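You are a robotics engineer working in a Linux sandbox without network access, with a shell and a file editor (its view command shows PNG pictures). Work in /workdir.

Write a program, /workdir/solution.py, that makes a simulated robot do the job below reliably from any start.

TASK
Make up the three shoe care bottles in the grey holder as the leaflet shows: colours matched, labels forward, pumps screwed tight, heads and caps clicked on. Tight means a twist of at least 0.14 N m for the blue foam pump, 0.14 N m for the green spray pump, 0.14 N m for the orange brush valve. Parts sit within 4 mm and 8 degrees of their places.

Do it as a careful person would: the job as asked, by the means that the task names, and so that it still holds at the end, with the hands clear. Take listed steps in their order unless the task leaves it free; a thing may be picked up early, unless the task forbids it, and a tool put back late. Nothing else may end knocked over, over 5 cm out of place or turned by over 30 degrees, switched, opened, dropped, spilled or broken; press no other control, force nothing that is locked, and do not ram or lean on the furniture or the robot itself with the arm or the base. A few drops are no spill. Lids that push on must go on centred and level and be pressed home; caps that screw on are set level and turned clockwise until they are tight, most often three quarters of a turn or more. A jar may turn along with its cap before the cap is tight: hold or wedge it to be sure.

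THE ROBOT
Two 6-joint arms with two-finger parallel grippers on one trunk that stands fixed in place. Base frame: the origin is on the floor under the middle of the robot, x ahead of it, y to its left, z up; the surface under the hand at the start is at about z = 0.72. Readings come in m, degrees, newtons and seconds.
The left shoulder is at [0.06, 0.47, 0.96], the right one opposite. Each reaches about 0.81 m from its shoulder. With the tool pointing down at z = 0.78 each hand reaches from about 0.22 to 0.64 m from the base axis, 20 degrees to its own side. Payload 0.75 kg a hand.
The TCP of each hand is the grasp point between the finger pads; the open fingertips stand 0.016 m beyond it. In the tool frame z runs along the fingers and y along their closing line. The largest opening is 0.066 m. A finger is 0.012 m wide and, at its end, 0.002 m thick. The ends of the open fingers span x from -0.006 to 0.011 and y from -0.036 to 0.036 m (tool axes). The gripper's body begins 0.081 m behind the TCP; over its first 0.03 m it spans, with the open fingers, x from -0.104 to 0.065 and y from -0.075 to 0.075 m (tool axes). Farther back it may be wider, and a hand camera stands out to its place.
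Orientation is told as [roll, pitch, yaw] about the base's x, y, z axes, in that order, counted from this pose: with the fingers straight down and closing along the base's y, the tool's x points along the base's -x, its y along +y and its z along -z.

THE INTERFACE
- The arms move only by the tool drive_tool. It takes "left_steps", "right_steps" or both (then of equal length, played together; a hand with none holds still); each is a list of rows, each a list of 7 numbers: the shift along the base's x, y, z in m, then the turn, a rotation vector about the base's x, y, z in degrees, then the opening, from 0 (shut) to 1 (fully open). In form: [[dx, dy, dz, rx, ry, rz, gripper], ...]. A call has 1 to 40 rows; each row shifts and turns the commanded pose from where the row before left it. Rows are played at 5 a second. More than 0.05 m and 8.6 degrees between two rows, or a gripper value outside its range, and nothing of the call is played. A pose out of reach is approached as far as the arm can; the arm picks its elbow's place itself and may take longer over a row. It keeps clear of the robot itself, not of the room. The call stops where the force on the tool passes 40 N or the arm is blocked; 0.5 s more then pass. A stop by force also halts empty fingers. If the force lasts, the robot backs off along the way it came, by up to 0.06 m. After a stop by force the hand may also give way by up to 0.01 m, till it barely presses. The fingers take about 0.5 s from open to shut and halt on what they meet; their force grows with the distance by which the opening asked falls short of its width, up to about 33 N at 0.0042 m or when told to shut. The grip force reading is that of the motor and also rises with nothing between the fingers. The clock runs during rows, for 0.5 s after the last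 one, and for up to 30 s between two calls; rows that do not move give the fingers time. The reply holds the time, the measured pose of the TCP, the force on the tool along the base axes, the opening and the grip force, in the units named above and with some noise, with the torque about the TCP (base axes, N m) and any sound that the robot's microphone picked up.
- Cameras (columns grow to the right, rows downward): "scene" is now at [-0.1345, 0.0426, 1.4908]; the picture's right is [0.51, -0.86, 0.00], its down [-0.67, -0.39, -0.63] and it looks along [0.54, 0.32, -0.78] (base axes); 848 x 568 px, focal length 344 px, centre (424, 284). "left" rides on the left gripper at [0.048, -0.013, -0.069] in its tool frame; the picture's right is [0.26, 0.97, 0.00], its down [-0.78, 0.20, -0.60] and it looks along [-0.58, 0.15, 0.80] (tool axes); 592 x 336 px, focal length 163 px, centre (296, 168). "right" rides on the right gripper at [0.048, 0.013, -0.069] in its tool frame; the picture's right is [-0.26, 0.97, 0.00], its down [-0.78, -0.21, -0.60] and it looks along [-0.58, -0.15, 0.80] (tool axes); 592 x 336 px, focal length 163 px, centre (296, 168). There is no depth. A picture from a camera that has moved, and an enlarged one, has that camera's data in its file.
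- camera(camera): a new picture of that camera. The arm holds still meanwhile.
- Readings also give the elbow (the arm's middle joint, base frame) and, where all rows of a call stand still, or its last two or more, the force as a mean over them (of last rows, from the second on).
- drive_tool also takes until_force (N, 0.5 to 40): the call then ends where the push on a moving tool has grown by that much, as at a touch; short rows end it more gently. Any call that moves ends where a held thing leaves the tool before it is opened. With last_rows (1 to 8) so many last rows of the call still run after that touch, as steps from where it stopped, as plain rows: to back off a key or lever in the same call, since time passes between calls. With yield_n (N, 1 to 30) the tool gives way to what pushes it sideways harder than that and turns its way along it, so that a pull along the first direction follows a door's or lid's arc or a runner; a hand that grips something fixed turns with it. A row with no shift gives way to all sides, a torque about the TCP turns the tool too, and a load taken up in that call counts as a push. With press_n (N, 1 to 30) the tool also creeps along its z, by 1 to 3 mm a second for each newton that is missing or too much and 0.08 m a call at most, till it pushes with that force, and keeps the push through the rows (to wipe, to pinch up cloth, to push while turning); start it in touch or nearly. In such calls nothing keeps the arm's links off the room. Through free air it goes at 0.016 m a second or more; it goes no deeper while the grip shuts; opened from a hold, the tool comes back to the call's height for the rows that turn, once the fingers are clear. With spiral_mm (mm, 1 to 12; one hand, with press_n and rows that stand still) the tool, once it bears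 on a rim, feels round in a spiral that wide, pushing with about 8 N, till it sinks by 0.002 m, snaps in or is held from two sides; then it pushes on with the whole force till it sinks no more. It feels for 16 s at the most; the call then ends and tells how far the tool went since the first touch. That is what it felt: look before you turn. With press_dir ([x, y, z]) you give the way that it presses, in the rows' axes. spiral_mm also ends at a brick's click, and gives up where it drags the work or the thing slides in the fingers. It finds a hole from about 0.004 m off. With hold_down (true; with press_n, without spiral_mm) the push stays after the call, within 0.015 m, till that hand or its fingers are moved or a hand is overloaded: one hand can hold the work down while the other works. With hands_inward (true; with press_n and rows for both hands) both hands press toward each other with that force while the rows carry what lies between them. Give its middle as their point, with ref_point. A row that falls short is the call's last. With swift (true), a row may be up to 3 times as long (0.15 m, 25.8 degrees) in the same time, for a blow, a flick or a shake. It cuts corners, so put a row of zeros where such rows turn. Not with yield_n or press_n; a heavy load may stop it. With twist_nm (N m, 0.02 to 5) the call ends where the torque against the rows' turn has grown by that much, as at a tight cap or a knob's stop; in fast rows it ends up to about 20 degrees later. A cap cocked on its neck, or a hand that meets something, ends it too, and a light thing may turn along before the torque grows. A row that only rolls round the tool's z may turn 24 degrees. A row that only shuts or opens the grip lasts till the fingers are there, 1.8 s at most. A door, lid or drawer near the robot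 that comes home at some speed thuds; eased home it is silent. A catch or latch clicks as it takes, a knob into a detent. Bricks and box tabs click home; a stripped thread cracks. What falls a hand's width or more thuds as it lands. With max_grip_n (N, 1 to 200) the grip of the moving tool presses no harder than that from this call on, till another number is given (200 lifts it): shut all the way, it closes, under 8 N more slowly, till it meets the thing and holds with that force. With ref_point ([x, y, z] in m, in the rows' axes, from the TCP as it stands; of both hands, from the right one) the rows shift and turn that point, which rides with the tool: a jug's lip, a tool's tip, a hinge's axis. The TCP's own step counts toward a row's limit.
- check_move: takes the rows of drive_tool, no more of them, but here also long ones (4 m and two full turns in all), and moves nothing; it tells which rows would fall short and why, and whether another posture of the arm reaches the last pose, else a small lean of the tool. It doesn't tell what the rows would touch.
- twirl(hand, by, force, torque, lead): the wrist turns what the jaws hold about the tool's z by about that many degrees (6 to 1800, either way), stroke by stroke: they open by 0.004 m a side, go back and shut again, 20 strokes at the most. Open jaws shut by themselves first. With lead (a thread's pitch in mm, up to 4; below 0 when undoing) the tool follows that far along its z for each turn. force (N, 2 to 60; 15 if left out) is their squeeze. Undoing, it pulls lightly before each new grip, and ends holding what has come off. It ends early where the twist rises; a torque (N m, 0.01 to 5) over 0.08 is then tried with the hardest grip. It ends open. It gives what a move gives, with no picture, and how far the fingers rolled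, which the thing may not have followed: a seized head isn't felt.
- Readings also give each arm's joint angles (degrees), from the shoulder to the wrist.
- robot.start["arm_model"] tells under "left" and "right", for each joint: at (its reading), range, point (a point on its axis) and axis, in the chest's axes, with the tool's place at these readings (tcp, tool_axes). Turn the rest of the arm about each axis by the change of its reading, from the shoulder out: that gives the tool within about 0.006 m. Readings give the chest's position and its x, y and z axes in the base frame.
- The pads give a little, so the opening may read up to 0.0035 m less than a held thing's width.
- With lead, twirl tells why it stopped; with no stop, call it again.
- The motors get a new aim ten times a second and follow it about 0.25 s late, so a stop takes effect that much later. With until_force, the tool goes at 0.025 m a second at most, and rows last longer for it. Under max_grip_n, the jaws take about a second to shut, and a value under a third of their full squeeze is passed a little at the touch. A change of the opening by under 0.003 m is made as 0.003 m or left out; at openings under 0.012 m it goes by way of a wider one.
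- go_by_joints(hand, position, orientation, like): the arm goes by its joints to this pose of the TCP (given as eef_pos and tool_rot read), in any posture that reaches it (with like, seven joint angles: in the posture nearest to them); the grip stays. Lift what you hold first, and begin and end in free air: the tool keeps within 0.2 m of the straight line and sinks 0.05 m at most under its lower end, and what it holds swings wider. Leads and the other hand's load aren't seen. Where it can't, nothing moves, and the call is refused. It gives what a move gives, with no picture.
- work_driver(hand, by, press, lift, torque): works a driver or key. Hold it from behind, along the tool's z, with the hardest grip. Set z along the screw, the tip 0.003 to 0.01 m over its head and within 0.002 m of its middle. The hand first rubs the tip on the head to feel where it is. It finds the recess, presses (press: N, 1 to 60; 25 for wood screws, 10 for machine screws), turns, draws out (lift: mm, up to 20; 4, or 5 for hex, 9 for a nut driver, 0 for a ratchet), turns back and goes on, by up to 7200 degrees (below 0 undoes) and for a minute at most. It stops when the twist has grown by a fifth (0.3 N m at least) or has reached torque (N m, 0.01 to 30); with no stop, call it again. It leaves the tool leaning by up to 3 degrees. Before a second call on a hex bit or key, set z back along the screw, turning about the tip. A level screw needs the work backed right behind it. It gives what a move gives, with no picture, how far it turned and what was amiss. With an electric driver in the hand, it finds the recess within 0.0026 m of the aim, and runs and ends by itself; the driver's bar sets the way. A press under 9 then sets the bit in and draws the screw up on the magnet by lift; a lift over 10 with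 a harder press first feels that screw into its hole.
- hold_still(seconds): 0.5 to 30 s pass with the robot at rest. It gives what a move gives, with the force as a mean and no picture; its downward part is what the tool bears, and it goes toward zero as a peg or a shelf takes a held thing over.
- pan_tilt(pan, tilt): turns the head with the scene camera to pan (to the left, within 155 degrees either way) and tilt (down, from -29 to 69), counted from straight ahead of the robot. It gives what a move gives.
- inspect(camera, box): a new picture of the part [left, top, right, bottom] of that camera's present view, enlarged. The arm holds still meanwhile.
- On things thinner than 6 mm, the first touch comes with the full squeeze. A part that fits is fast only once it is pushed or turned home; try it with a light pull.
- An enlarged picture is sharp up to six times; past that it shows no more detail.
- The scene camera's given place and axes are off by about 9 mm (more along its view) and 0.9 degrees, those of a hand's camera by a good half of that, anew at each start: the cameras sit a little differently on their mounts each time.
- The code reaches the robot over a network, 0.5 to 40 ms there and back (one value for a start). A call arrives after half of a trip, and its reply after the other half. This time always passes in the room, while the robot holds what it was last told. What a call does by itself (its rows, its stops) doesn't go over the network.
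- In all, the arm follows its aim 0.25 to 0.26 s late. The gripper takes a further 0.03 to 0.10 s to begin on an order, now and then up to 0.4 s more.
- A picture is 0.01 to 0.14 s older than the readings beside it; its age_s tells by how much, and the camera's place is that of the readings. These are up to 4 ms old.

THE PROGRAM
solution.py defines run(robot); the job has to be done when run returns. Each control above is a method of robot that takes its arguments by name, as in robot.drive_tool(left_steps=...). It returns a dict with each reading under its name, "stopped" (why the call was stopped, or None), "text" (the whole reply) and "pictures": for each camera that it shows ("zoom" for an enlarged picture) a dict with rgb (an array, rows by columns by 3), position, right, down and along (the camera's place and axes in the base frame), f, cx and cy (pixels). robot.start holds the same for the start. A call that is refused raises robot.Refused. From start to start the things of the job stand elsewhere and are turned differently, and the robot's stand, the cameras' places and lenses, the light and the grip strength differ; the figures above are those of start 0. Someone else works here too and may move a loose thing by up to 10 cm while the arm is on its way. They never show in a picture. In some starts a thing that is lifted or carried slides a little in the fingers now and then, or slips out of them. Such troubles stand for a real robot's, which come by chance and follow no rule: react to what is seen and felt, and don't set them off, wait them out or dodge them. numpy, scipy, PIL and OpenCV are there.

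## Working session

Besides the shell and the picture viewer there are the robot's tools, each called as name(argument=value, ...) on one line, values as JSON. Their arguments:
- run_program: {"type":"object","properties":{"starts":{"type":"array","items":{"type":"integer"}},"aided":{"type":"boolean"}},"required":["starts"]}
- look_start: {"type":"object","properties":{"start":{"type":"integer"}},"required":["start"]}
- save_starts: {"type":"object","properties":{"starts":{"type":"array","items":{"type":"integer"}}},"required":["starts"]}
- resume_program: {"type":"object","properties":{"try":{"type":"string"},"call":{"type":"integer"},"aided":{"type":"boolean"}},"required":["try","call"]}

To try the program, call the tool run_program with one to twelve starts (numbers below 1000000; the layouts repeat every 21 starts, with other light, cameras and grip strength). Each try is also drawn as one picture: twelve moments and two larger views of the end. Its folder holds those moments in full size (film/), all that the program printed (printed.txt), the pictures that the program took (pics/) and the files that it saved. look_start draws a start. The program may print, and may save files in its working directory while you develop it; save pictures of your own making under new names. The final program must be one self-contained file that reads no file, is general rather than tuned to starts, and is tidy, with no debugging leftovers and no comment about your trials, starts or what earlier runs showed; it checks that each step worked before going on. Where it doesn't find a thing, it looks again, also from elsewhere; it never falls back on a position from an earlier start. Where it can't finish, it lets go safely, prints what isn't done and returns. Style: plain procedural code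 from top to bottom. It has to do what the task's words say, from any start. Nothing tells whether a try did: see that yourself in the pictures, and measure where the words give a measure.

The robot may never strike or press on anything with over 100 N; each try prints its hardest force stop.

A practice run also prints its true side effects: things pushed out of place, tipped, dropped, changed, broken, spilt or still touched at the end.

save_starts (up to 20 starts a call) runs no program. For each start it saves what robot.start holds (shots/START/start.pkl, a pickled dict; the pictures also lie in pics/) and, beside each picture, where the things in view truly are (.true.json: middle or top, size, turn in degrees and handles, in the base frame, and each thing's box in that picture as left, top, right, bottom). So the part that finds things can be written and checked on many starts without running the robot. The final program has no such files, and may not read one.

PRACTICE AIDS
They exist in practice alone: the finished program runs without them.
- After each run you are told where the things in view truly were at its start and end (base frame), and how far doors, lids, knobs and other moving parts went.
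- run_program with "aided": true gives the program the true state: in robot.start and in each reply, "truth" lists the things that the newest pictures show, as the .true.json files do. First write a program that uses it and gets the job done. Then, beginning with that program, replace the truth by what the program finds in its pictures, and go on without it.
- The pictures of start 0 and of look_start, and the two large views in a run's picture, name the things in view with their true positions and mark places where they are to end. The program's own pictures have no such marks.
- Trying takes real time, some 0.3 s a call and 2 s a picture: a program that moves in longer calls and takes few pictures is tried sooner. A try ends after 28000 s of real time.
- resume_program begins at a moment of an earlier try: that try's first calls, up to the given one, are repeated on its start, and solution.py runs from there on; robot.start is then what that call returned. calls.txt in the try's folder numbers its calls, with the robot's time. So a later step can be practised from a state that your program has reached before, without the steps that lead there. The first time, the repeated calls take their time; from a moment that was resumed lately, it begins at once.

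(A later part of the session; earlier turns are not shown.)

run_program(starts=[34,35,36,37,38,39,40,41,42,43,44,45])

```text
start 34: the program ran to its end; ended at 1491 s after 873 calls; force stops 0; side effects: none; picture: runs/029_start34/film.png
truly, at the start (base frame, m): blue bottle middle [0.306, -0.041, 0.771], turned -123.0 degrees; green bottle middle [0.491, 0.184, 0.771], turned 169.0 degrees; orange bottle middle [0.381, 0.101, 0.771], turned -120.0 degrees; blue foam pump middle [0.329, 0.075, 0.736], turned 4.0 degrees; blue foam head middle [0.387, -0.166, 0.729], turned -90.0 degrees; pale blue cap middle [0.372, 0.027, 0.74], turned 91.0 degrees; green spray pump middle [0.337, -0.316, 0.737], turned 141.0 degrees; green spray button middle [0.473, -0.304, 0.729], turned 34.0 degrees; pale green cap middle [0.297, 0.043, 0.74], turned 55.0 degrees; orange brush valve middle [0.332, -0.114, 0.737], turned 174.0 degrees; orange brush head middle [0.393, 0.195, 0.731], turned -70.0 degrees; pale orange cap middle [0.295, 0.117, 0.74], turned -176.0 degrees; dryer door middle [0.53, -0.517, 0.844], turned to 0.0 degrees (shut 0.0, open 110.0); neutral polish lid middle [0.57, -0.2, 0.74], turned -80.0 degrees; neutral polish tin middle [0.57, -0.2, 0.731], turned -80.0 degrees; dryer dial middle [0.526, -0.6, 0.988], turned to 0.0 degrees (shut 0.0, open 180.0)
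truly, at the end (base frame, m): blue bottle middle [0.468, 0.054, 0.777], turned -90.0 degrees; green bottle middle [0.467, -0.021, 0.777], turned -90.0 degrees; orange bottle middle [0.468, -0.095, 0.777], turned -90.0 degrees; blue foam pump middle [0.468, 0.054, 0.803], turned -14.0 degrees; pale blue cap middle [0.468, 0.054, 0.853], turned 53.0 degrees; green spray pump middle [0.467, -0.021, 0.803], turned -162.0 degrees; pale green cap middle [0.467, -0.021, 0.853], turned -5.0 degrees; orange brush valve middle [0.468, -0.095, 0.803], turned 169.0 degrees; orange brush head middle [0.468, -0.095, 0.854], turned -146.0 degrees; pale orange cap middle [0.468, -0.095, 0.853], turned 93.0 degrees; dryer dial middle [0.526, -0.6, 0.988], turned to 0.0 degrees (shut 0.0, open 180.0); dryer door middle [0.53, -0.517, 0.844], turned to 0.0 degrees (shut 0.0, open 110.0); dryer start key middle [0.532, -0.688, 0.996], slid to -0.0 (shut 0.0, open 0.004); yellow tray middle [0.405, 0.355, 0.731], turned -90.0 degrees; sponge middle [0.58, 0.42, 0.736]
truly, parts that move: dryer door turns from 0 (shut) to 110 (open) degrees: 0 at the start, 0 to 0 on the way, 0 at the end; dryer dial turns from 0 (shut) to 180 (open) degrees: 0 at the start, 0 to 0 on the way, 0 at the end; dryer start key slides from 0 (shut) to 4 (open) mm: -0 at the start, -0 to -0 on the way, -0 at the end; top drawer slides from 0 (shut) to 575 (open) mm: 0 at the start, 0 to 0 on the way, 0 at the end
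All three bottles are made up.

start 35: the program ran to its end; ended at 318 s after 170 calls; force stops 0; side effects: none; picture: runs/029_start35/film.png
truly, at the start (base frame, m): blue bottle middle [0.408, 0.221, 0.771], turned 164.0 degrees; green bottle middle [0.57, 0.233, 0.771], turned 52.0 degrees; orange bottle middle [0.483, 0.156, 0.771], turned -50.0 degrees; blue foam pump middle [0.529, -0.154, 0.737], turned -5.0 degrees; blue foam head middle [0.482, -0.277, 0.729], turned -180.0 degrees; pale blue cap middle [0.413, 0.146, 0.74], turned 4.0 degrees; green spray pump middle [0.468, 0.0, 0.741], turned -155.0 degrees; green spray button middle [0.381, 0.016, 0.729], turned 81.0 degrees; pale green cap middle [0.55, -0.326, 0.74], turned -47.0 degrees; orange brush valve middle [0.418, -0.101, 0.736], turned -93.0 degrees; orange brush head middle [0.45, 0.034, 0.731], turned 54.0 degrees; pale orange cap middle [0.368, -0.141, 0.74], turned 66.0 degrees; yellow tray middle [0.505, 0.405, 0.731], turned -90.0 degrees; neutral polish lid middle [0.67, -0.15, 0.74], turned -80.0 degrees; neutral polish tin middle [0.67, -0.15, 0.731], turned -80.0 degrees
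truly, at the end (base frame, m): blue bottle middle [0.568, 0.104, 0.777], turned -91.0 degrees; green bottle middle [0.492, 0.017, 0.763], turned -97.0 degrees; orange bottle middle [0.483, 0.156, 0.771], turned -50.0 degrees; blue foam pump middle [0.529, -0.154, 0.737], turned -5.0 degrees; blue foam head middle [0.482, -0.277, 0.729], turned -180.0 degrees; pale blue cap middle [0.413, 0.146, 0.74], turned 4.0 degrees; green spray pump middle [0.442, -0.056, 0.736], turned 111.0 degrees; green spray button middle [0.381, 0.016, 0.729], turned 81.0 degrees; pale green cap middle [0.55, -0.326, 0.74], turned -47.0 degrees; orange brush valve middle [0.418, -0.101, 0.736], turned -93.0 degrees; orange brush head middle [0.435, 0.034, 0.731], turned 72.0 degrees; pale orange cap middle [0.368, -0.141, 0.74], turned 66.0 degrees; dryer dial middle [0.626, -0.55, 0.988], turned to 0.0 degrees (shut 0.0, open 180.0); dryer start key middle [0.632, -0.638, 0.996], slid to -0.0 (shut 0.0, open 0.004); yellow tray middle [0.505, 0.405, 0.731], turned -90.0 degrees; dryer door middle [0.63, -0.467, 0.844], turned to 0.0 degrees (shut 0.0, open 110.0)
truly, parts that move: dryer dial turns from 0 (shut) to 180 (open) degrees: 0 at the start, 0 to 0 on the way, 0 at the end; dryer start key slides from 0 (shut) to 4 (open) mm: -0 at the start, -0 to -0 on the way, -0 at the end; dryer door turns from 0 (shut) to 110 (open) degrees: 0 at the start, 0 to 0 on the way, 0 at the end
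Setback: the green bottle would not go home.
Setback: there is no place for the green bottle.
Setback: there is no place for the green bottle.
Setback: there is no place for the green bottle.
Setback: there is no place for the green bottle.
Setback: there is no place for the green bottle.
Setback: there is no place for the green bottle.
Setback: there is no place for the green bottle.
Not done: green bottle, orange bottle, blue pump, green pump, orange pump, blue head, green head, orange head, blue cap, green cap, orange cap.

start 36: the program ran to its end; ended at 1637 s after 954 calls; force stops 0; side effects: none; picture: runs/029_start36/film.png
truly, at the start (base frame, m): blue bottle middle [0.383, 0.268, 0.771], turned -173.0 degrees; green bottle middle [0.337, 0.185, 0.771], turned -148.0 degrees; orange bottle middle [0.462, 0.309, 0.771], turned -30.0 degrees; blue foam pump middle [0.488, 0.008, 0.765], turned 85.0 degrees; blue foam head middle [0.479, -0.083, 0.729], turned -167.0 degrees; pale blue cap middle [0.365, 0.025, 0.74], turned -179.0 degrees; green spray pump middle [0.385, 0.119, 0.737], turned 34.0 degrees; green spray button middle [0.289, 0.1, 0.729], turned 149.0 degrees; pale green cap middle [0.373, -0.064, 0.74], turned -62.0 degrees; orange brush valve middle [0.4, -0.214, 0.737], turned -51.0 degrees; orange brush head middle [0.317, 0.312, 0.731], turned 45.0 degrees; pale orange cap middle [0.533, 0.3, 0.74], turned -29.0 degrees; neutral polish lid middle [0.57, -0.1, 0.74], turned -80.0 degrees; neutral polish tin middle [0.57, -0.1, 0.731], turned -80.0 degrees; dryer door middle [0.53, -0.417, 0.844], turned to 0.0 degrees (shut 0.0, open 110.0); black polish lid middle [0.66, -0.13, 0.74], turned -110.0 degrees
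truly, at the end (base frame, m): blue bottle middle [0.468, 0.155, 0.777], turned -90.0 degrees; green bottle middle [0.468, 0.079, 0.777], turned -90.0 degrees; orange bottle middle [0.468, 0.004, 0.777], turned -90.0 degrees; blue foam pump middle [0.468, 0.155, 0.803], turned -9.0 degrees; pale blue cap middle [0.468, 0.155, 0.853], turned 180.0 degrees; green spray pump middle [0.468, 0.079, 0.803], turned -175.0 degrees; pale green cap middle [0.468, 0.079, 0.853], turned -15.0 degrees; orange brush valve middle [0.468, 0.004, 0.803], turned -149.0 degrees; pale orange cap middle [0.468, 0.004, 0.853], turned -104.0 degrees; dryer dial middle [0.526, -0.5, 0.988], turned to 0.0 degrees (shut 0.0, open 180.0); dryer start key middle [0.532, -0.588, 0.996], slid to -0.0 (shut 0.0, open 0.004); dryer door middle [0.53, -0.417, 0.844], turned to 0.0 degrees (shut 0.0, open 110.0); yellow tray middle [0.405, 0.455, 0.731], turned -90.0 degrees; sponge middle [0.58, 0.52, 0.736]; care set leaflet middle [0.724, -0.433, 1.163], turned -111.0 degrees
truly, parts that move: dryer door turns from 0 (shut) to 110 (open) degrees: 0 at the start, 0 to 0 on the way, 0 at the end; dryer dial turns from 0 (shut) to 180 (open) degrees: 0 at the start, 0 to 0 on the way, 0 at the end; dryer start key slides from 0 (shut) to 4 (open) mm: -0 at the start, -0 to -0 on the way, -0 at the end; top drawer slides from 0 (shut) to 575 (open) mm: 0 at the start, 0 to 0 on the way, 0 at the end
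All three bottles are made up.

start 37: the program ran to its end; ended at 1655 s after 975 calls; force stops 0; side effects: none; picture: runs/029_start37/film.png
truly, at the start (base frame, m): blue bottle middle [0.338, 0.305, 0.771], turned 91.0 degrees; green bottle middle [0.333, 0.171, 0.771], turned -90.0 degrees; orange bottle middle [0.499, 0.302, 0.771], turned -165.0 degrees; blue foam pump middle [0.542, 0.042, 0.742], turned -102.0 degrees; blue foam head middle [0.284, -0.24, 0.729], turned -38.0 degrees; pale blue cap middle [0.281, 0.055, 0.74], turned 143.0 degrees; green spray pump middle [0.36, 0.1, 0.737], turned -105.0 degrees; green spray button middle [0.345, 0.235, 0.729], turned -8.0 degrees; pale green cap middle [0.388, -0.266, 0.74], turned 26.0 degrees; orange brush valve middle [0.52, -0.189, 0.737], turned 0.0 degrees; orange brush head middle [0.384, -0.066, 0.731], turned -60.0 degrees; pale orange cap middle [0.37, 0.007, 0.74], turned -66.0 degrees; yellow tray middle [0.405, 0.455, 0.731], turned -90.0 degrees; spare plastic tub middle [0.66, 0.34, 0.751], turned -87.0 degrees; neutral polish lid middle [0.57, -0.1, 0.74], turned -80.0 degrees; sponge middle [0.58, 0.52, 0.736]
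truly, at the end (base frame, m): blue bottle middle [0.467, 0.156, 0.777], turned -90.0 degrees; green bottle middle [0.467, 0.08, 0.777], turned -90.0 degrees; orange bottle middle [0.467, 0.006, 0.777], turned -90.0 degrees; blue foam pump middle [0.467, 0.156, 0.803], turned 31.0 degrees; pale blue cap middle [0.467, 0.156, 0.853], turned -113.0 degrees; green spray pump middle [0.467, 0.08, 0.803], turned -166.0 degrees; pale green cap middle [0.467, 0.08, 0.853], turned -16.0 degrees; orange brush valve middle [0.467, 0.006, 0.803], turned -47.0 degrees; orange brush head middle [0.467, 0.006, 0.854], turned 17.0 degrees; pale orange cap middle [0.467, 0.006, 0.853], turned -81.0 degrees; dryer dial middle [0.526, -0.5, 0.988], turned to 0.0 degrees (shut 0.0, open 180.0); dryer start key middle [0.532, -0.588, 0.996], slid to -0.0 (shut 0.0, open 0.004); dryer door middle [0.53, -0.417, 0.844], turned to 0.0 degrees (shut 0.0, open 110.0); yellow tray middle [0.405, 0.455, 0.731], turned -90.0 degrees; sponge middle [0.58, 0.52, 0.736]
truly, parts that move: dryer door turns from 0 (shut) to 110 (open) degrees: 0 at the start, 0 to 0 on the way, 0 at the end; dryer dial turns from 0 (shut) to 180 (open) degrees: 0 at the start, 0 to 0 on the way, 0 at the end; dryer start key slides from 0 (shut) to 4 (open) mm: -0 at the start, -0 to -0 on the way, -0 at the end; top drawer slides from 0 (shut) to 575 (open) mm: 0 at the start, 0 to 0 on the way, 0 at the end; second drawer slides from 0 (shut) to 575 (open) mm: 0 at the start, 0 to 0 on the way, 0 at the end
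All three bottles are made up.

start 38: the program ran to its end; ended at 1701 s after 1010 calls; force stops 0; side effects: none; picture: runs/029_start38/film.png
truly, at the start (base frame, m): blue bottle middle [0.302, 0.27, 0.771], turned 90.0 degrees; green bottle middle [0.514, 0.483, 0.771], turned 29.0 degrees; orange bottle middle [0.37, 0.465, 0.771], turned -15.0 degrees; blue foam pump middle [0.33, 0.282, 0.736], turned -168.0 degrees; blue foam head middle [0.365, 0.35, 0.729], turned -32.0 degrees; pale blue cap middle [0.287, 0.34, 0.74], turned -96.0 degrees; green spray pump middle [0.451, 0.012, 0.737], turned 13.0 degrees; green spray button middle [0.381, 0.52, 0.729], turned -151.0 degrees; pale green cap middle [0.322, 0.207, 0.74], turned 162.0 degrees; orange brush valve middle [0.569, 0.253, 0.741], turned 161.0 degrees; orange brush head middle [0.47, -0.049, 0.731], turned -147.0 degrees; pale orange cap middle [0.382, -0.06, 0.74], turned 141.0 degrees; yellow tray middle [0.405, 0.655, 0.731], turned -90.0 degrees; dryer door middle [0.53, -0.217, 0.844], turned to 0.0 degrees (shut 0.0, open 110.0); neutral polish lid middle [0.57, 0.1, 0.74], turned -80.0 degrees; neutral polish tin middle [0.57, 0.1, 0.731], turned -80.0 degrees
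truly, at the end (base frame, m): blue bottle middle [0.468, 0.356, 0.777], turned -90.0 degrees; green bottle middle [0.468, 0.28, 0.777], turned -91.0 degrees; orange bottle middle [0.469, 0.206, 0.777], turned -90.0 degrees; blue foam pump middle [0.468, 0.356, 0.803], turned 60.0 degrees; pale blue cap middle [0.468, 0.356, 0.853], turned -37.0 degrees; green spray pump middle [0.468, 0.28, 0.803], turned -132.0 degrees; pale green cap middle [0.468, 0.28, 0.853], turned -64.0 degrees; orange brush valve middle [0.469, 0.206, 0.803], turned 176.0 degrees; pale orange cap middle [0.469, 0.206, 0.853], turned 110.0 degrees; dryer start key middle [0.532, -0.388, 0.996], slid to -0.0 (shut 0.0, open 0.004); dryer dial middle [0.526, -0.3, 0.988], turned to 0.0 degrees (shut 0.0, open 180.0); yellow tray middle [0.405, 0.655, 0.731], turned -90.0 degrees; dryer door middle [0.53, -0.217, 0.844], turned to 0.0 degrees (shut 0.0, open 110.0)
truly, parts that move: dryer door turns from 0 (shut) to 110 (open) degrees: 0 at the start, 0 to 0 on the way, 0 at the end; dryer dial turns from 0 (shut) to 180 (open) degrees: 0 at the start, 0 to 0 on the way, 0 at the end; dryer start key slides from 0 (shut) to 4 (open) mm: -0 at the start, -0 to -0 on the way, -0 at the end; top drawer slides from 0 (shut) to 575 (open) mm: 0 at the start, 0 to 0 on the way, 0 at the end
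Looking for the blue pump.
All three bottles are made up.

start 39: the program ran to its end; ended at 1728 s after 988 calls; force stops 0; side effects: none; picture: runs/029_start39/film.png
truly, at the start (base frame, m): blue bottle middle [0.334, 0.178, 0.771], turned 8.0 degrees; green bottle middle [0.439, 0.276, 0.771], turned -157.0 degrees; orange bottle middle [0.333, 0.245, 0.771], turned -73.0 degrees; blue foam pump middle [0.391, -0.231, 0.737], turned -62.0 degrees; blue foam head middle [0.286, 0.063, 0.729], turned -22.0 degrees; pale blue cap middle [0.366, 0.008, 0.74], turned 157.0 degrees; green spray pump middle [0.531, -0.004, 0.741], turned -8.0 degrees; green spray button middle [0.38, -0.057, 0.729], turned -88.0 degrees; pale green cap middle [0.465, -0.216, 0.74], turned -21.0 degrees; orange brush valve middle [0.399, 0.112, 0.736], turned -14.0 degrees; orange brush head middle [0.391, 0.138, 0.731], turned 69.0 degrees; pale orange cap middle [0.356, 0.079, 0.74], turned 52.0 degrees; neutral polish lid middle [0.57, -0.1, 0.74], turned -80.0 degrees; neutral polish tin middle [0.57, -0.1, 0.731], turned -80.0 degrees; yellow tray middle [0.405, 0.455, 0.731], turned -90.0 degrees; grey cloth middle [0.657, 0.109, 0.722], its own corners [[0.522, 0.232, 0.722], [0.531, -0.017, 0.724], [0.783, -0.011, 0.722], [0.774, 0.239, 0.722]], 100% lying open
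truly, at the end (base frame, m): blue bottle middle [0.468, 0.155, 0.777], turned -90.0 degrees; green bottle middle [0.467, 0.081, 0.777], turned -90.0 degrees; orange bottle middle [0.469, 0.004, 0.777], turned -90.0 degrees; blue foam pump middle [0.468, 0.155, 0.803], turned -70.0 degrees; pale blue cap middle [0.468, 0.155, 0.853], turned 159.0 degrees; green spray pump middle [0.467, 0.081, 0.803], turned -152.0 degrees; pale green cap middle [0.467, 0.081, 0.853], turned -42.0 degrees; orange brush valve middle [0.469, 0.004, 0.803], turned 41.0 degrees; pale orange cap middle [0.469, 0.004, 0.853], turned 8.0 degrees; dryer dial middle [0.526, -0.5, 0.988], turned to 0.0 degrees (shut 0.0, open 180.0); dryer start key middle [0.532, -0.588, 0.996], slid to -0.0 (shut 0.0, open 0.004); dryer door middle [0.53, -0.417, 0.844], turned to 0.0 degrees (shut 0.0, open 110.0); yellow tray middle [0.405, 0.455, 0.731], turned -90.0 degrees; sponge middle [0.58, 0.52, 0.736]
truly, parts that move: dryer door turns from 0 (shut) to 110 (open) degrees: 0 at the start, 0 to 0 on the way, 0 at the end; dryer dial turns from 0 (shut) to 180 (open) degrees: 0 at the start, 0 to 0 on the way, 0 at the end; dryer start key slides from 0 (shut) to 4 (open) mm: -0 at the start, -0 to -0 on the way, -0 at the end; top drawer slides from 0 (shut) to 575 (open) mm: 0 at the start, 0 to 0 on the way, 0 at the end
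Setback: the blue pump is not where it was.
Looking for the blue pump.
All three bottles are made up.

start 40: the program ran to its end; ended at 1877 s after 1106 calls; force stops 0; side effects: none; picture: runs/029_start40/film.png
truly, at the start (base frame, m): blue bottle middle [0.336, 0.157, 0.771], turned -179.0 degrees; green bottle middle [0.343, 0.079, 0.771], turned -82.0 degrees; orange bottle middle [0.319, -0.081, 0.771], turned -23.0 degrees; blue foam pump middle [0.376, -0.363, 0.737], turned 125.0 degrees; blue foam head middle [0.38, -0.056, 0.729], turned 166.0 degrees; pale blue cap middle [0.502, -0.321, 0.74], turned -134.0 degrees; green spray pump middle [0.4, -0.125, 0.737], turned 104.0 degrees; green spray button middle [0.524, 0.152, 0.729], turned 91.0 degrees; pale green cap middle [0.437, -0.331, 0.74], turned 78.0 degrees; orange brush valve middle [0.476, -0.185, 0.737], turned 88.0 degrees; orange brush head middle [0.47, 0.202, 0.731], turned -49.0 degrees; pale orange cap middle [0.365, -0.002, 0.74], turned 174.0 degrees; dryer dial middle [0.526, -0.6, 0.988], turned to 0.0 degrees (shut 0.0, open 180.0); dryer door middle [0.53, -0.517, 0.844], turned to 0.0 degrees (shut 0.0, open 110.0); care set leaflet middle [0.724, -0.524, 1.163], turned -111.0 degrees; dryer start key middle [0.532, -0.688, 0.996], slid to -0.0 (shut 0.0, open 0.004)
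truly, at the end (base frame, m): blue bottle middle [0.468, 0.054, 0.777], turned -90.0 degrees; green bottle middle [0.467, -0.02, 0.777], turned -90.0 degrees; orange bottle middle [0.468, -0.094, 0.777], turned -90.0 degrees; blue foam pump middle [0.468, 0.054, 0.803], turned -151.0 degrees; pale blue cap middle [0.468, 0.054, 0.853], turned -77.0 degrees; green spray pump middle [0.467, -0.02, 0.803], turned -180.0 degrees; pale green cap middle [0.467, -0.02, 0.853], turned -171.0 degrees; orange brush valve middle [0.468, -0.094, 0.803], turned 133.0 degrees; orange brush head middle [0.467, -0.094, 0.854], turned 54.0 degrees; pale orange cap middle [0.468, -0.094, 0.853], turned 95.0 degrees; dryer dial middle [0.526, -0.6, 0.988], turned to 0.0 degrees (shut 0.0, open 180.0); dryer door middle [0.53, -0.517, 0.844], turned to -0.0 degrees (shut 0.0, open 110.0); dryer start key middle [0.532, -0.688, 0.996], slid to -0.0 (shut 0.0, open 0.004); yellow tray middle [0.405, 0.355, 0.731], turned -90.0 degrees; sponge middle [0.58, 0.42, 0.736]; care set leaflet middle [0.724, -0.524, 1.163], turned -111.0 degrees
truly, parts that move: dryer dial turns from 0 (shut) to 180 (open) degrees: 0 at the start, 0 to 0 on the way, 0 at the end; dryer door turns from 0 (shut) to 110 (open) degrees: 0 at the start, 0 to 0 on the way, -0 at the end; dryer start key slides from 0 (shut) to 4 (open) mm: -0 at the start, -0 to -0 on the way, -0 at the end; top drawer slides from 0 (shut) to 575 (open) mm: 0 at the start, 0 to 0 on the way, 0 at the end
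Setback: the orange bottle would not go home.
Setback: the orange cap is not where it was.
Looking for the orange cap.
solution.py:1131: RuntimeWarning: divide by zero encountered in divide
  contrast = np.percentile(brightness[0] / (brightness[1:].max(0) + 1), 25)
Setback: the orange head would not go home.
All three bottles are made up.

start 41: the program ran to its end; ended at 2660 s after 1324 calls; force stops 2, the hardest at 57 N; side effects: none; picture: runs/029_start41/film.png
truly, at the start (base frame, m): blue bottle middle [0.41, 0.204, 0.771], turned -75.0 degrees; green bottle middle [0.304, 0.112, 0.771], turned -136.0 degrees; orange bottle middle [0.376, 0.085, 0.771], turned -167.0 degrees; blue foam pump middle [0.381, -0.318, 0.737], turned 26.0 degrees; blue foam head middle [0.501, -0.299, 0.729], turned 14.0 degrees; pale blue cap middle [0.514, 0.2, 0.74], turned -122.0 degrees; green spray pump middle [0.466, -0.112, 0.764], turned 0.0 degrees; green spray button middle [0.39, -0.129, 0.729], turned 10.0 degrees; pale green cap middle [0.359, -0.078, 0.74], turned -78.0 degrees; orange brush valve middle [0.282, -0.326, 0.737], turned -131.0 degrees; orange brush head middle [0.371, 0.026, 0.731], turned -130.0 degrees; pale orange cap middle [0.32, -0.17, 0.74], turned -39.0 degrees; dryer door middle [0.53, -0.517, 0.844], turned to 0.0 degrees (shut 0.0, open 110.0); dryer dial middle [0.526, -0.6, 0.988], turned to 0.0 degrees (shut 0.0, open 180.0); dryer start key middle [0.532, -0.688, 0.996], slid to -0.0 (shut 0.0, open 0.004); neutral polish lid middle [0.57, -0.2, 0.74], turned -80.0 degrees
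truly, at the end (base frame, m): blue bottle middle [0.468, 0.055, 0.777], turned -91.0 degrees; green bottle middle [0.468, -0.021, 0.777], turned -90.0 degrees; orange bottle middle [0.468, -0.095, 0.777], turned -91.0 degrees; blue foam pump middle [0.468, 0.055, 0.803], turned -156.0 degrees; pale blue cap middle [0.468, 0.055, 0.853], turned 175.0 degrees; green spray pump middle [0.468, -0.021, 0.803], turned 179.0 degrees; pale green cap middle [0.468, -0.021, 0.853], turned -27.0 degrees; orange brush valve middle [0.468, -0.095, 0.803], turned -101.0 degrees; orange brush head middle [0.468, -0.095, 0.854], turned -130.0 degrees; pale orange cap middle [0.17, 0.072, 0.063], turned -167.0 degrees; dryer dial middle [0.526, -0.6, 0.988], turned to 0.0 degrees (shut 0.0, open 180.0); dryer door middle [0.53, -0.517, 0.844], turned to -0.0 degrees (shut 0.0, open 110.0); dryer start key middle [0.532, -0.688, 0.996], slid to -0.0 (shut 0.0, open 0.004); yellow tray middle [0.405, 0.355, 0.731], turned -90.0 degrees; sponge middle [0.58, 0.42, 0.736]
truly, parts that move: dryer door turns from 0 (shut) to 110 (open) degrees: 0 at the start, 0 to 0 on the way, -0 at the end; dryer dial turns from 0 (shut) to 180 (open) degrees: 0 at the start, 0 to 0 on the way, 0 at the end; dryer start key slides from 0 (shut) to 4 (open) mm: -0 at the start, -0 to -0 on the way, -0 at the end; top drawer slides from 0 (shut) to 575 (open) mm: 0 at the start, 0 to 0 on the way, 0 at the end
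Setback: there is less room round the green pump than it seemed.
Setback: the green pump is not where it was.
Looking for the green pump.
Setback: there is less room round the green pump than it seemed.
Setback: the green bottle did not come free.
Looking for the green bottle.
Setback: the orange bottle would not go home.
Setback: the orange pump is not where it was.
Looking for the orange pump.
Setback: the fingers missed the orange cap.
solution.py:1131: RuntimeWarning: divide by zero encountered in divide
  contrast = np.percentile(brightness[0] / (brightness[1:].max(0) + 1), 25)
Setback: the orange cap slipped out of the fingers.
Looking for the orange cap.
Setback: there is no way to take the orange cap.
Looking for the orange cap.
Setback: the orange cap is not where it was.
Looking for the orange cap.
Setback: the orange cap is not where it was.
Looking for the orange cap.
Setback: not found: orange cap.
Looking for the orange cap.
Setback: there is no way to take the orange cap.
Looking for the orange cap.
Setback: there is no way to take the orange cap.
Not done: orange cap.

start 42: the program ran to its end; ended at 1724 s after 1007 calls; force stops 0; side effects: none; picture: runs/029_start42/film.png
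truly, at the start (base frame, m): blue bottle middle [0.395, 0.286, 0.771], turned -48.0 degrees; green bottle middle [0.41, 0.47, 0.771], turned 89.0 degrees; orange bottle middle [0.316, 0.395, 0.771], turned 174.0 degrees; blue foam pump middle [0.45, 0.334, 0.776], turned 164.0 degrees; blue foam head middle [0.511, 0.002, 0.729], turned 158.0 degrees; pale blue cap middle [0.412, -0.103, 0.74], turned -171.0 degrees; green spray pump middle [0.412, -0.007, 0.737], turned -43.0 degrees; green spray button middle [0.304, 0.278, 0.729], turned 141.0 degrees; pale green cap middle [0.338, 0.188, 0.74], turned 95.0 degrees; orange brush valve middle [0.398, 0.182, 0.737], turned 57.0 degrees; orange brush head middle [0.349, 0.102, 0.731], turned -7.0 degrees; pale orange cap middle [0.437, 0.123, 0.74], turned -10.0 degrees; dryer door middle [0.53, -0.217, 0.844], turned to 0.0 degrees (shut 0.0, open 110.0); neutral polish lid middle [0.57, 0.1, 0.74], turned -80.0 degrees; neutral polish tin middle [0.57, 0.1, 0.731], turned -80.0 degrees; dryer dial middle [0.526, -0.3, 0.988], turned to 0.0 degrees (shut 0.0, open 180.0)
truly, at the end (base frame, m): blue bottle middle [0.468, 0.355, 0.777], turned -90.0 degrees; green bottle middle [0.468, 0.28, 0.777], turned -91.0 degrees; orange bottle middle [0.469, 0.204, 0.777], turned -90.0 degrees; blue foam pump middle [0.468, 0.355, 0.803], turned -119.0 degrees; pale blue cap middle [0.468, 0.355, 0.853], turned 129.0 degrees; green spray pump middle [0.468, 0.28, 0.803], turned -130.0 degrees; pale green cap middle [0.468, 0.28, 0.853], turned -128.0 degrees; orange brush valve middle [0.469, 0.204, 0.803], turned -152.0 degrees; pale orange cap middle [0.469, 0.204, 0.853], turned 71.0 degrees; dryer start key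 middle [0.532, -0.388, 0.996], slid to -0.0 (shut 0.0, open 0.004); dryer dial middle [0.526, -0.3, 0.988], turned to 0.0 degrees (shut 0.0, open 180.0); yellow tray middle [0.405, 0.655, 0.731], turned -90.0 degrees; dryer door middle [0.53, -0.217, 0.844], turned to 0.0 degrees (shut 0.0, open 110.0)
truly, parts that move: dryer door turns from 0 (shut) to 110 (open) degrees: 0 at the start, 0 to 0 on the way, 0 at the end; dryer dial turns from 0 (shut) to 180 (open) degrees: 0 at the start, 0 to 0 on the way, 0 at the end; dryer start key slides from 0 (shut) to 4 (open) mm: -0 at the start, -0 to -0 on the way, -0 at the end; top drawer slides from 0 (shut) to 575 (open) mm: 0 at the start, 0 to 0 on the way, 0 at the end
Setback: the orange bottle slipped out of the fingers.
Looking for the orange bottle.
All three bottles are made up.

start 43: the program ran to its end; ended at 1844 s after 1104 calls; force stops 0; side effects: none; picture: runs/029_start43/film.png
truly, at the start (base frame, m): blue bottle middle [0.312, -0.006, 0.771], turned 137.0 degrees; green bottle middle [0.328, 0.149, 0.771], turned 166.0 degrees; orange bottle middle [0.42, 0.154, 0.771], turned 18.0 degrees; blue foam pump middle [0.343, -0.189, 0.737], turned 162.0 degrees; blue foam head middle [0.393, -0.103, 0.729], turned 95.0 degrees; pale blue cap middle [0.315, -0.11, 0.74], turned -72.0 degrees; green spray pump middle [0.526, 0.023, 0.737], turned 167.0 degrees; green spray button middle [0.387, -0.047, 0.729], turned 37.0 degrees; pale green cap middle [0.444, -0.17, 0.74], turned 66.0 degrees; orange brush valve middle [0.558, -0.06, 0.74], turned -24.0 degrees; orange brush head middle [0.447, -0.329, 0.731], turned -60.0 degrees; pale orange cap middle [0.319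, -0.369, 0.74], turned 140.0 degrees; neutral polish lid middle [0.57, -0.2, 0.74], turned -80.0 degrees; neutral polish tin middle [0.57, -0.2, 0.731], turned -80.0 degrees; dryer door middle [0.53, -0.517, 0.844], turned to 0.0 degrees (shut 0.0, open 110.0); black polish lid middle [0.66, -0.23, 0.74], turned -110.0 degrees
truly, at the end (base frame, m): blue bottle middle [0.468, 0.055, 0.777], turned -90.0 degrees; green bottle middle [0.468, -0.02, 0.777], turned -91.0 degrees; orange bottle middle [0.468, -0.095, 0.777], turned -90.0 degrees; blue foam pump middle [0.468, 0.055, 0.803], turned -118.0 degrees; pale blue cap middle [0.468, 0.055, 0.853], turned -95.0 degrees; green spray pump middle [0.468, -0.02, 0.803], turned -177.0 degrees; pale green cap middle [0.468, -0.02, 0.853], turned 20.0 degrees; orange brush valve middle [0.468, -0.095, 0.803], turned 166.0 degrees; orange brush head middle [0.468, -0.095, 0.854], turned 1.0 degrees; pale orange cap middle [0.468, -0.095, 0.853], turned -70.0 degrees; dryer dial middle [0.526, -0.6, 0.988], turned to 0.0 degrees (shut 0.0, open 180.0); dryer door middle [0.53, -0.517, 0.844], turned to 0.0 degrees (shut 0.0, open 110.0); dryer start key middle [0.532, -0.688, 0.996], slid to -0.0 (shut 0.0, open 0.004); yellow tray middle [0.405, 0.355, 0.731], turned -90.0 degrees; sponge middle [0.58, 0.42, 0.736]; care set leaflet middle [0.72, -0.538, 1.163], turned -107.0 degrees
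truly, parts that move: dryer door turns from 0 (shut) to 110 (open) degrees: 0 at the start, 0 to 0 on the way, 0 at the end; dryer dial turns from 0 (shut) to 180 (open) degrees: 0 at the start, 0 to 0 on the way, 0 at the end; dryer start key slides from 0 (shut) to 4 (open) mm: -0 at the start, -0 to -0 on the way, -0 at the end; top drawer slides from 0 (shut) to 575 (open) mm: 0 at the start, 0 to 0 on the way, 0 at the end; second drawer slides from 0 (shut) to 575 (open) mm: 0 at the start, 0 to 0 on the way, 0 at the end
All three bottles are made up.

start 44: the program ran to its end; ended at 1739 s after 995 calls; force stops 0; side effects: none; picture: runs/029_start44/film.png
truly, at the start (base frame, m): blue bottle middle [0.371, 0.339, 0.771], turned 120.0 degrees; green bottle middle [0.356, 0.223, 0.771], turned 26.0 degrees; orange bottle middle [0.387, 0.117, 0.771], turned -85.0 degrees; blue foam pump middle [0.483, 0.145, 0.757], turned 145.0 degrees; blue foam head middle [0.348, 0.04, 0.729], turned -60.0 degrees; pale blue cap middle [0.302, -0.196, 0.74], turned 20.0 degrees; green spray pump middle [0.412, -0.157, 0.737], turned -45.0 degrees; green spray button middle [0.494, -0.175, 0.729], turned -126.0 degrees; pale green cap middle [0.279, 0.233, 0.74], turned -115.0 degrees; orange brush valve middle [0.411, 0.224, 0.736], turned -25.0 degrees; orange brush head middle [0.297, 0.03, 0.731], turned -147.0 degrees; pale orange cap middle [0.325, 0.092, 0.74], turned -12.0 degrees; yellow tray middle [0.405, 0.505, 0.731], turned -90.0 degrees; spare plastic tub middle [0.66, 0.39, 0.751], turned -87.0 degrees; sponge middle [0.58, 0.57, 0.736]; grey cloth middle [0.657, 0.158, 0.722], its own corners [[0.522, 0.282, 0.722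], [0.531, 0.034, 0.724], [0.783, 0.039, 0.722], [0.774, 0.289, 0.722]], 100% lying open
truly, at the end (base frame, m): blue bottle middle [0.468, 0.205, 0.777], turned -90.0 degrees; green bottle middle [0.467, 0.129, 0.777], turned -90.0 degrees; orange bottle middle [0.467, 0.055, 0.777], turned -90.0 degrees; blue foam pump middle [0.468, 0.205, 0.803], turned 142.0 degrees; pale blue cap middle [0.468, 0.205, 0.853], turned 36.0 degrees; green spray pump middle [0.467, 0.129, 0.803], turned -118.0 degrees; pale green cap middle [0.467, 0.129, 0.853], turned 36.0 degrees; orange brush valve middle [0.467, 0.055, 0.803], turned 29.0 degrees; pale orange cap middle [0.467, 0.055, 0.853], turned 62.0 degrees; dryer dial middle [0.526, -0.45, 0.988], turned to 0.0 degrees (shut 0.0, open 180.0); dryer start key middle [0.532, -0.538, 0.996], slid to -0.0 (shut 0.0, open 0.004); yellow tray middle [0.405, 0.505, 0.731], turned -90.0 degrees; dryer door middle [0.53, -0.367, 0.844], turned to 0.0 degrees (shut 0.0, open 110.0); sponge middle [0.58, 0.57, 0.736]
truly, parts that move: dryer dial turns from 0 (shut) to 180 (open) degrees: 0 at the start, 0 to 0 on the way, 0 at the end; dryer start key slides from 0 (shut) to 4 (open) mm: -0 at the start, -0 to -0 on the way, -0 at the end; dryer door turns from 0 (shut) to 110 (open) degrees: 0 at the start, 0 to 0 on the way, 0 at the end; top drawer slides from 0 (shut) to 575 (open) mm: 0 at the start, 0 to 0 on the way, 0 at the end; second drawer slides from 0 (shut) to 575 (open) mm: 0 at the start, 0 to 0 on the way, 0 at the end
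All three bottles are made up.

start 45: the program ran to its end; ended at 1601 s after 923 calls; force stops 0; side effects: none; picture: runs/029_start45/film.png
truly, at the start (base frame, m): blue bottle middle [0.329, 0.093, 0.771], turned -70.0 degrees; green bottle middle [0.489, 0.2, 0.771], turned -158.0 degrees; orange bottle middle [0.392, 0.176, 0.771], turned -50.0 degrees; blue foam pump middle [0.371, -0.154, 0.737], turned 84.0 degrees; blue foam head middle [0.338, -0.049, 0.729], turned 111.0 degrees; pale blue cap middle [0.459, 0.084, 0.74], turned 28.0 degrees; green spray pump middle [0.431, -0.09, 0.737], turned -30.0 degrees; green spray button middle [0.329, -0.313, 0.729], turned -88.0 degrees; pale green cap middle [0.442, -0.153, 0.74], turned -62.0 degrees; orange brush valve middle [0.535, -0.162, 0.737], turned 161.0 degrees; orange brush head middle [0.39, 0.07, 0.731], turned 157.0 degrees; pale orange cap middle [0.392, -0.009, 0.74], turned 8.0 degrees; neutral polish lid middle [0.62, -0.2, 0.74], turned -80.0 degrees; neutral polish tin middle [0.62, -0.2, 0.731], turned -80.0 degrees; dryer door middle [0.58, -0.517, 0.844], turned to 0.0 degrees (shut 0.0, open 110.0); yellow tray middle [0.455, 0.355, 0.731], turned -90.0 degrees
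truly, at the end (base frame, m): blue bottle middle [0.518, 0.055, 0.777], turned -90.0 degrees; green bottle middle [0.518, -0.021, 0.777], turned -90.0 degrees; orange bottle middle [0.517, -0.095, 0.777], turned -90.0 degrees; blue foam pump middle [0.518, 0.055, 0.803], turned -169.0 degrees; pale blue cap middle [0.518, 0.055, 0.853], turned -14.0 degrees; green spray pump middle [0.518, -0.021, 0.803], turned -148.0 degrees; pale green cap middle [0.518, -0.021, 0.853], turned 11.0 degrees; orange brush valve middle [0.517, -0.095, 0.803], turned 153.0 degrees; orange brush head middle [0.517, -0.096, 0.854], turned 90.0 degrees; pale orange cap middle [0.517, -0.095, 0.853], turned -6.0 degrees; dryer dial middle [0.576, -0.6, 0.988], turned to 0.0 degrees (shut 0.0, open 180.0); dryer door middle [0.58, -0.517, 0.844], turned to 0.0 degrees (shut 0.0, open 110.0); dryer start key middle [0.582, -0.688, 0.996], slid to -0.0 (shut 0.0, open 0.004); yellow tray middle [0.455, 0.355, 0.731], turned -90.0 degrees
truly, parts that move: dryer door turns from 0 (shut) to 110 (open) degrees: 0 at the start, 0 to 0 on the way, 0 at the end; dryer start key slides from 0 (shut) to 4 (open) mm: -0 at the start, -0 to -0 on the way, -0 at the end; dryer dial turns from 0 (shut) to 180 (open) degrees: 0 at the start, 0 to 0 on the way, 0 at the end; top drawer slides from 0 (shut) to 575 (open) mm: 0 at the start, 0 to 0 on the way, 0 at the end
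All three bottles are made up.
```

```bash
cd /workdir; grep -n "PLAN\|TROUBLE\|line up\|lowered\|in hand\|SEATED\|refit\|watch" runs/029_start35/log.txt | cut -c1-220 | tail -50
```

```text
62:PLAN blue bottle left cost 0.4 final  w 42.0 lean 30 30 t 72.8
82:in hand [-0.1 -0.5 -0.2 0.5 -0.1 -0.5] 0.9414225941422594 239.0
85:watch 891 [1.87 93 26 0.28] [1.69 77 24 0.32] own 11
101:line up 0.66 36.0 0.38 True
105:lowered 26 1.49 30.6 0.51 True
121:line up 0.79 36.9 0.3 True
136:line up 0.68 38.0 0.24 True
140:lowered 26 0.65 30.0 0.6 True
152:line up 0.55 37.4 0.2 True
156:lowered 26 0.98 26.5 0.68 True
160:lowered -3 0.55 0.6 0.37 True
166:SEATED blue bottle True 0.99 0.74 0.4 0.34
174:PLAN green bottle left cost 4.0 relay  w 42.0 lean 10 10 t 171.1
192:in hand [1.6 -0.3 1.2 0.2 0 -0.1] 0.9704433497536946 203.0
195:watch 712 [0.89 16 22 0.37] [0.65 78 23 0.32] own -133
218:PLAN green bottle left cost 1.4 final  w 42.0 lean 50 50 t 233.9
236:in hand [0.1 -0 0.2 0 0 -0] 0 0
241:watch 1153 [1.89 75 22 0.27] [1.59 72 21 0.35] own 12
245:  refit orange bottle -8 0.43 [0 0 0 0 0 0] -12 0.45 [0.4 -0.8 -0.1 -0 0 0.5] -24 0.43 [0.2 -0.4 0 0 0 -0.2]
246:  refit blue cap 11 0.60 [0 0 0 0 0 0] -11 0.46 [0.2 2.2 -0.1 -0 -0 0] -21 0.46 [0.3 2 -0.1 0 0 -0]
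248:  refit green bottle -157 0.04 [0 0 0 0 0 0] -108 0.15 [1.5 -3.6 9.6 -5.6 -2.6 2.7] -87 0.17 [-3.8 -1.7 16.6 -1.4 -6.3 -1] 50 0.89 [-58.3 -2.2 -11.6 -2 42.6 -0.4]
249:  refit orange bottle -9 0.37 [0 0 0 0 0 0] 11 0.76 [2 -6.6 -0 -0 -0 23.9]
263:TROUBLE the green bottle would not go home 
264:TROUBLE there is no place for the green bottle 
265:TROUBLE there is no place for the green bottle 
266:TROUBLE there is no place for the green bottle 
267:TROUBLE there is no place for the green bottle 
268:TROUBLE there is no place for the green bottle 
269:TROUBLE there is no place for the green bottle 
270:TROUBLE there is no place for the green bottle 
```

View /workdir/runs/029_start35/film.png

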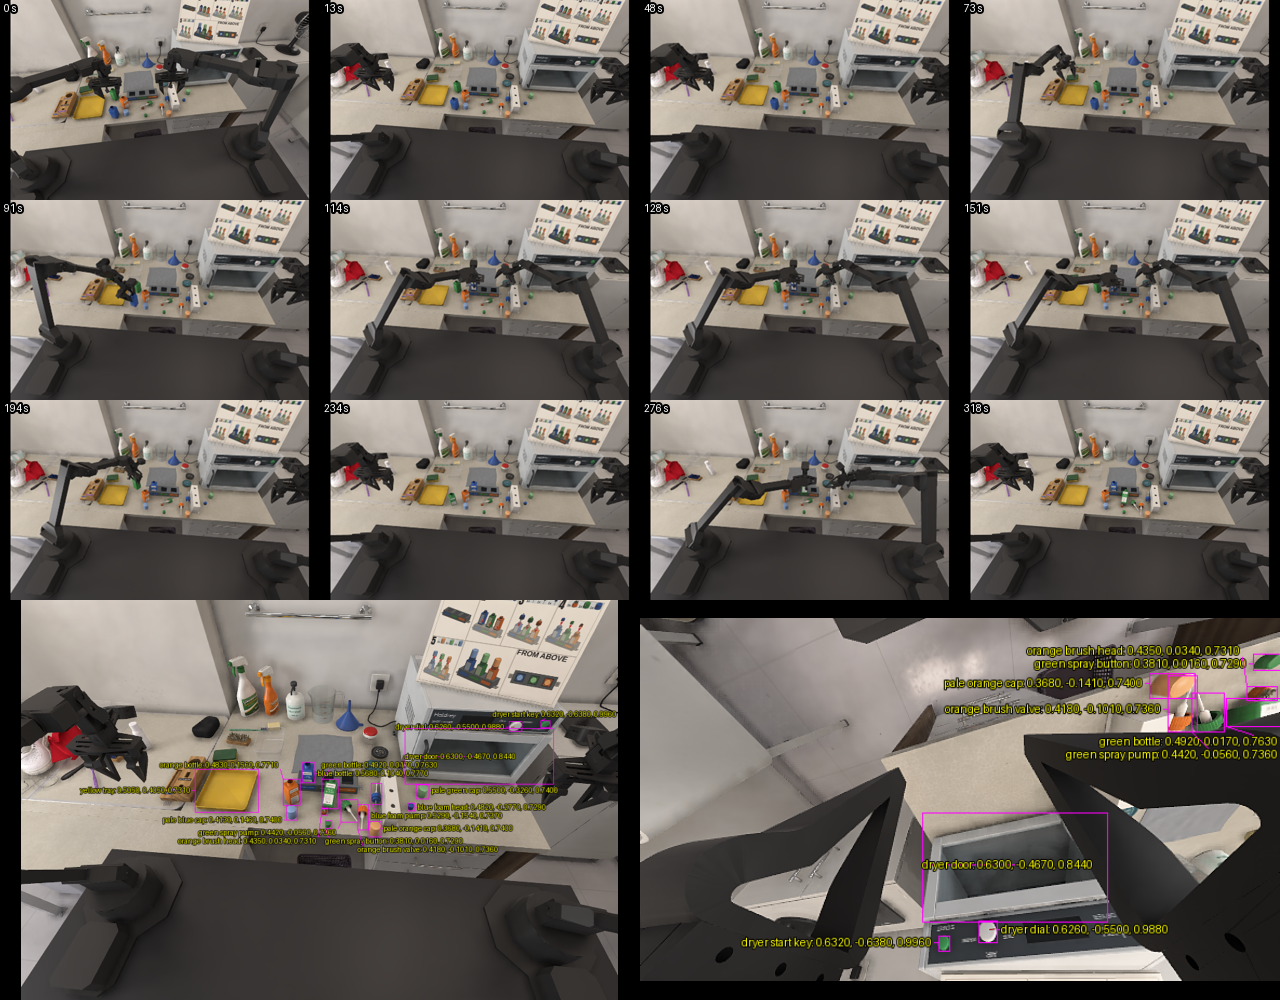

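```bash
cd /workdir && sed -n 218,280p runs/029_start35/log.txt | cut -c1-260; ls runs/029_start35/fit0[2-3]*.jpg | tail -8
```

```text
PLAN green bottle left cost 1.4 final  w 42.0 lean 50 50 t 233.9
  #139  242.4 l 28 [374.1 229.6 828.4] w63.3 g 0.1 F [0.3 -1 0.5] T [-0.02 -0.04 0.05]  
      err [-0.05 0.03 -0.23 -0.15 0.06 0.45] way [-1 1 -1 1 -1 -1] [0.2 -1.2 0.4]
FIT 33 l[-0.2 0 0.1 0.1 0 -0.1]  Ho:32/49 bB:12/14 gB:83/90 oB:39/41 V l166/194 gB[-0.7 0.5 -0 0 0 0.9]
room 19.9 20.0 opening 62.5
  #141  244.3 l  6 [384.9 237.1 817] w63.3 g 0.0 F [-0.3 0 -0.7] T [-0.02 0.03 -0.05]  
      err [0.01 -0.07 -0.02 -0.14 -0.05 0.42] way [1 1 -1 1 -1 -1] [-0.1 -0.1 0.2]
FIT 34 l[-0.1 -0.3 0 0 -0 -0]  Ho:4/24 bB:11/11 gB:95/95 oB:30/30 V l140/160
room 19.9 20.0 opening 62.5
    settled True 0 0.9
  #143  247.9 l 11 [416.7 255.6 786.2] w63.3 g 0.1 F [0.2 0.4 0.6] T [0.02 0.08 0.01] {'until_force': 22} 
      err [-0.04 0.05 -0.12 -0.04 0.07 -0.01] way [1 1 -1 1 -1 -1] [0.2 -0.5 0.1]
    settled True 0 0.5
at grip [0.2 -0.5 0.1 -0 -0.1 0]
  #144  249.4 l  4 [416.7 255.6 786.3] w41.4 g 33.0 F [0.3 0 0.6] T [0.01 0 0.02] {'max_grip_n': 200} 
  #145  251.8 l  9 [416.5 256.1 823.4] w41.4 g 33.1 F [0.5 -2.1 -1.3] T [0.04 0.04 0]  
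      err [0.06 0.35 0.06 0.18 -0.22 -0.21] way [1 -1 1 -1 1 1] [-0.2 0.5 -2.9]
FIT 35 l[-0.3 0.3 -0.2 0 0 -0]  gB:29/97 oB:28/28 V l57/125 gB[0.6 0.8 0.1 0.4 0.5 -0.3]
in hand [0.1 -0 0.2 0 0 -0] 0 0
  #147  259.5 l 31 [534.1 37.4 841.2] w41.4 g 33.1 F [-2.3 2 -0.6] T [-0.07 0.13 0.03]  
      err [-1.19 -0.01 0.06 -0.23 0.13 -0.29] way [1 1 -1 -1 -1 1] [-9.9 -9.7 -0.8]
  #148  261.9 l  8 [541.8 43.5 843] w41.4 g 32.4 F [-0.3 -1.3 1.1] T [0.03 0.25 -0.03]  
      err [-0.35 0.03 -0.1 0.3 -0.16 -0.17] way [-1 1 -1 1 1 -1] [-2 -3.8 1]
watch 1153 [1.89 75 22 0.27] [1.59 72 21 0.35] own 12
  #149  269.4 r 33 [532.3 -124.2 847.8] w66.1 g 0.1 F [0.6 -0.4 -0.5] T [0.06 0.03 -0.01]  
      err [-0.04 0.1 0.02 -0.11 0.05 0.08] way [1 1 -1 1 -1 -1] [-0.3 -0.5 -1.2]
FIT 36 l[-0.1 -0 -0.1 0 0 -0] r[1 0.4 -1.6 0 -0.3 -0]  Ho:129/152 R:70/70 bB:0/4 gB:1/54 oB:26/60 gP:49/52 bC:26/59 V r301/451
  refit orange bottle -8 0.43 [0 0 0 0 0 0] -12 0.45 [0.4 -0.8 -0.1 -0 0 0.5] -24 0.43 [0.2 -0.4 0 0 0 -0.2]
  refit blue cap 11 0.60 [0 0 0 0 0 0] -11 0.46 [0.2 2.2 -0.1 -0 -0 0] -21 0.46 [0.3 2 -0.1 0 0 -0]
FIT 37 l[1 0 -0.3 0 -0.1 -0.1] r[0 -0.2 -0.1 0 -0 0]  Ho:187/246 bB:66/74 gB:6/169 oB:14/45 V l133/254 r140/280
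  refit green bottle -157 0.04 [0 0 0 0 0 0] -108 0.15 [1.5 -3.6 9.6 -5.6 -2.6 2.7] -87 0.17 [-3.8 -1.7 16.6 -1.4 -6.3 -1] 50 0.89 [-58.3 -2.2 -11.6 -2 42.6 -0.4]
  refit orange bottle -9 0.37 [0 0 0 0 0 0] 11 0.76 [2 -6.6 -0 -0 -0 23.9]
CHECKPOINT 152 hover green bottle
  #153  272.6 l  6 [543.8 42.3 851.6] w41.4 g 33.3 F [1.7 -2.2 -2.2] T [0 -0.05 0.04]  
      err [0.04 0.46 -0.44 0.15 -0.23 -0.12] way [1 -1 -1 -1 1 1] [1.2 -1.1 -2]
FIT 38 l[0.1 -0 -0.7 0.1 -0 0.1] r[-0.2 -0.2 -0.1 0 -0.1 0]  Ho:205/230 bB:138/140 gB:131/143 oB:36/54 bC:1/5 V l249/253 r262/319
  #156  274.5 l  5 [544.6 41.7 854.1] w41.4 g 33.4 F [1.9 -1.8 -2.4] T [0.04 -0.02 0.05]  
      err [-0.02 0.42 -0.28 0.39 -0.1 -0.64] way [1 -1 -1 -1 1 1] [0.7 -0.7 -2.2]
FIT 39 l[-0 0.2 0.5 0.1 -0.1 0.1] r[-0 -0.1 -0 0 -0 0]  Ho:193/222 bB:139/141 gB:128/140 oB:33/52 V l242/246 r251/309
  #159  276.5 l  5 [546 41.1 859.3] w41.4 g 33.0 F [1.3 -1.6 -1.3] T [0.03 0.03 0.01]  
      err [-0.02 0.4 -0.63 0.11 0.29 -0.09] way [1 -1 -1 -1 1 1] [1 -0.6 -0.3]
FIT 40 l[-0 -0.2 -0.5 -0.1 0 -0] r[-0.1 -0.1 -0.2 0 -0 0]  Ho:189/216 bB:139/142 gB:128/139 oB:32/48 V l232/237 r256/308
  #162  278.4 l  5 [545.9 40.1 860] w41.4 g 33.2 F [1.5 -2 -1.4] T [-0.01 -0.04 0.01]  
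      err [-0.02 0.48 -0.27 -0.08 -0.17 0.05] way [1 -1 -1 -1 1 1] [-0.1 -1 -3.8]
FIT 41 l[0 0.1 -0 -0 -0 -0] r[-0 -0.1 -0.1 0.1 -0 0]  Ho:182/217 bB:138/142 gB:129/139 oB:31/45 V l232/237 r248/306
TROUBLE the green bottle would not go home 
TROUBLE there is no place for the green bottle 
TROUBLE there is no place for the green bottle 
TROUBLE there is no place for the green bottle 
TROUBLE there is no place for the green bottle 
TROUBLE there is no place for the green bottle 
TROUBLE there is no place for the green bottle 
TROUBLE there is no place for the green bottle 
  #165  297.2 l 10 [546.3 34.8 818.9] w41.4 g 33.2 F [-2.9 1.4 2.2] T [0.05 0.17 0.01] {'until_force': 12} 
      err [-0.3 -0.5 -0.54 0.37 0.04 0.04] way [-1 1 -1 1 -1 -1] [0.3 -5.2 10.1]
  #166  298.5 l  4 [546.1 35 818.8] w41.4 g 32.6 F [-0.5 1.6 -1.5] T [0.04 -0.02 0.01]  
  #167  300.1 l  4 [546.2 35 818.9] w63.3 g 0.1 F [-0.2 0.1 0] T [-0.02 0 0.05]  
  #168  302.8 l 11 [496.3 35.2 857.7] w63.3 g 0.0 F [-0.3 1.2 -0.1] T [-0.03 -0.02 0]  
      err [0.03 0.44 -0.54 -0.15 0.31 -0.04] way [-1 -1 1 1 1 -1] [0.9 -0 -1.8]
  #169  310.6 l 36 [254 510.3 1027.5] w63.3 g 0.0 F [-1.3 -0.6 0.4] T [-0.01 -0.01 -0.02]  
      err [-0.23 0.26 0.17 0.31 -0.37 -0.56] way [1 -1 1 -1 1 1] [0.9 0.3 -1.9]
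  #170  317.8 r 33 [274.6 -488.8 1031.6] w66.1 g 0.1 F [-1.1 -1 0] T [-0.02 0 0.03]  
      err [-0.17 -0.07 0.09 -0.01 0.08 0.03] way [-1 -1 1 -1 1 1] [-0.8 -0.6 -0.2]
runs/029_start35/fit032.jpg
runs/029_start35/fit033.jpg
runs/029_start35/fit034.jpg
runs/029_start35/fit035.jpg
runs/029_start35/fit036.jpg
runs/029_start35/fit037.jpg
runs/029_start35/fit038.jpg
runs/029_start35/fit039.jpg
```

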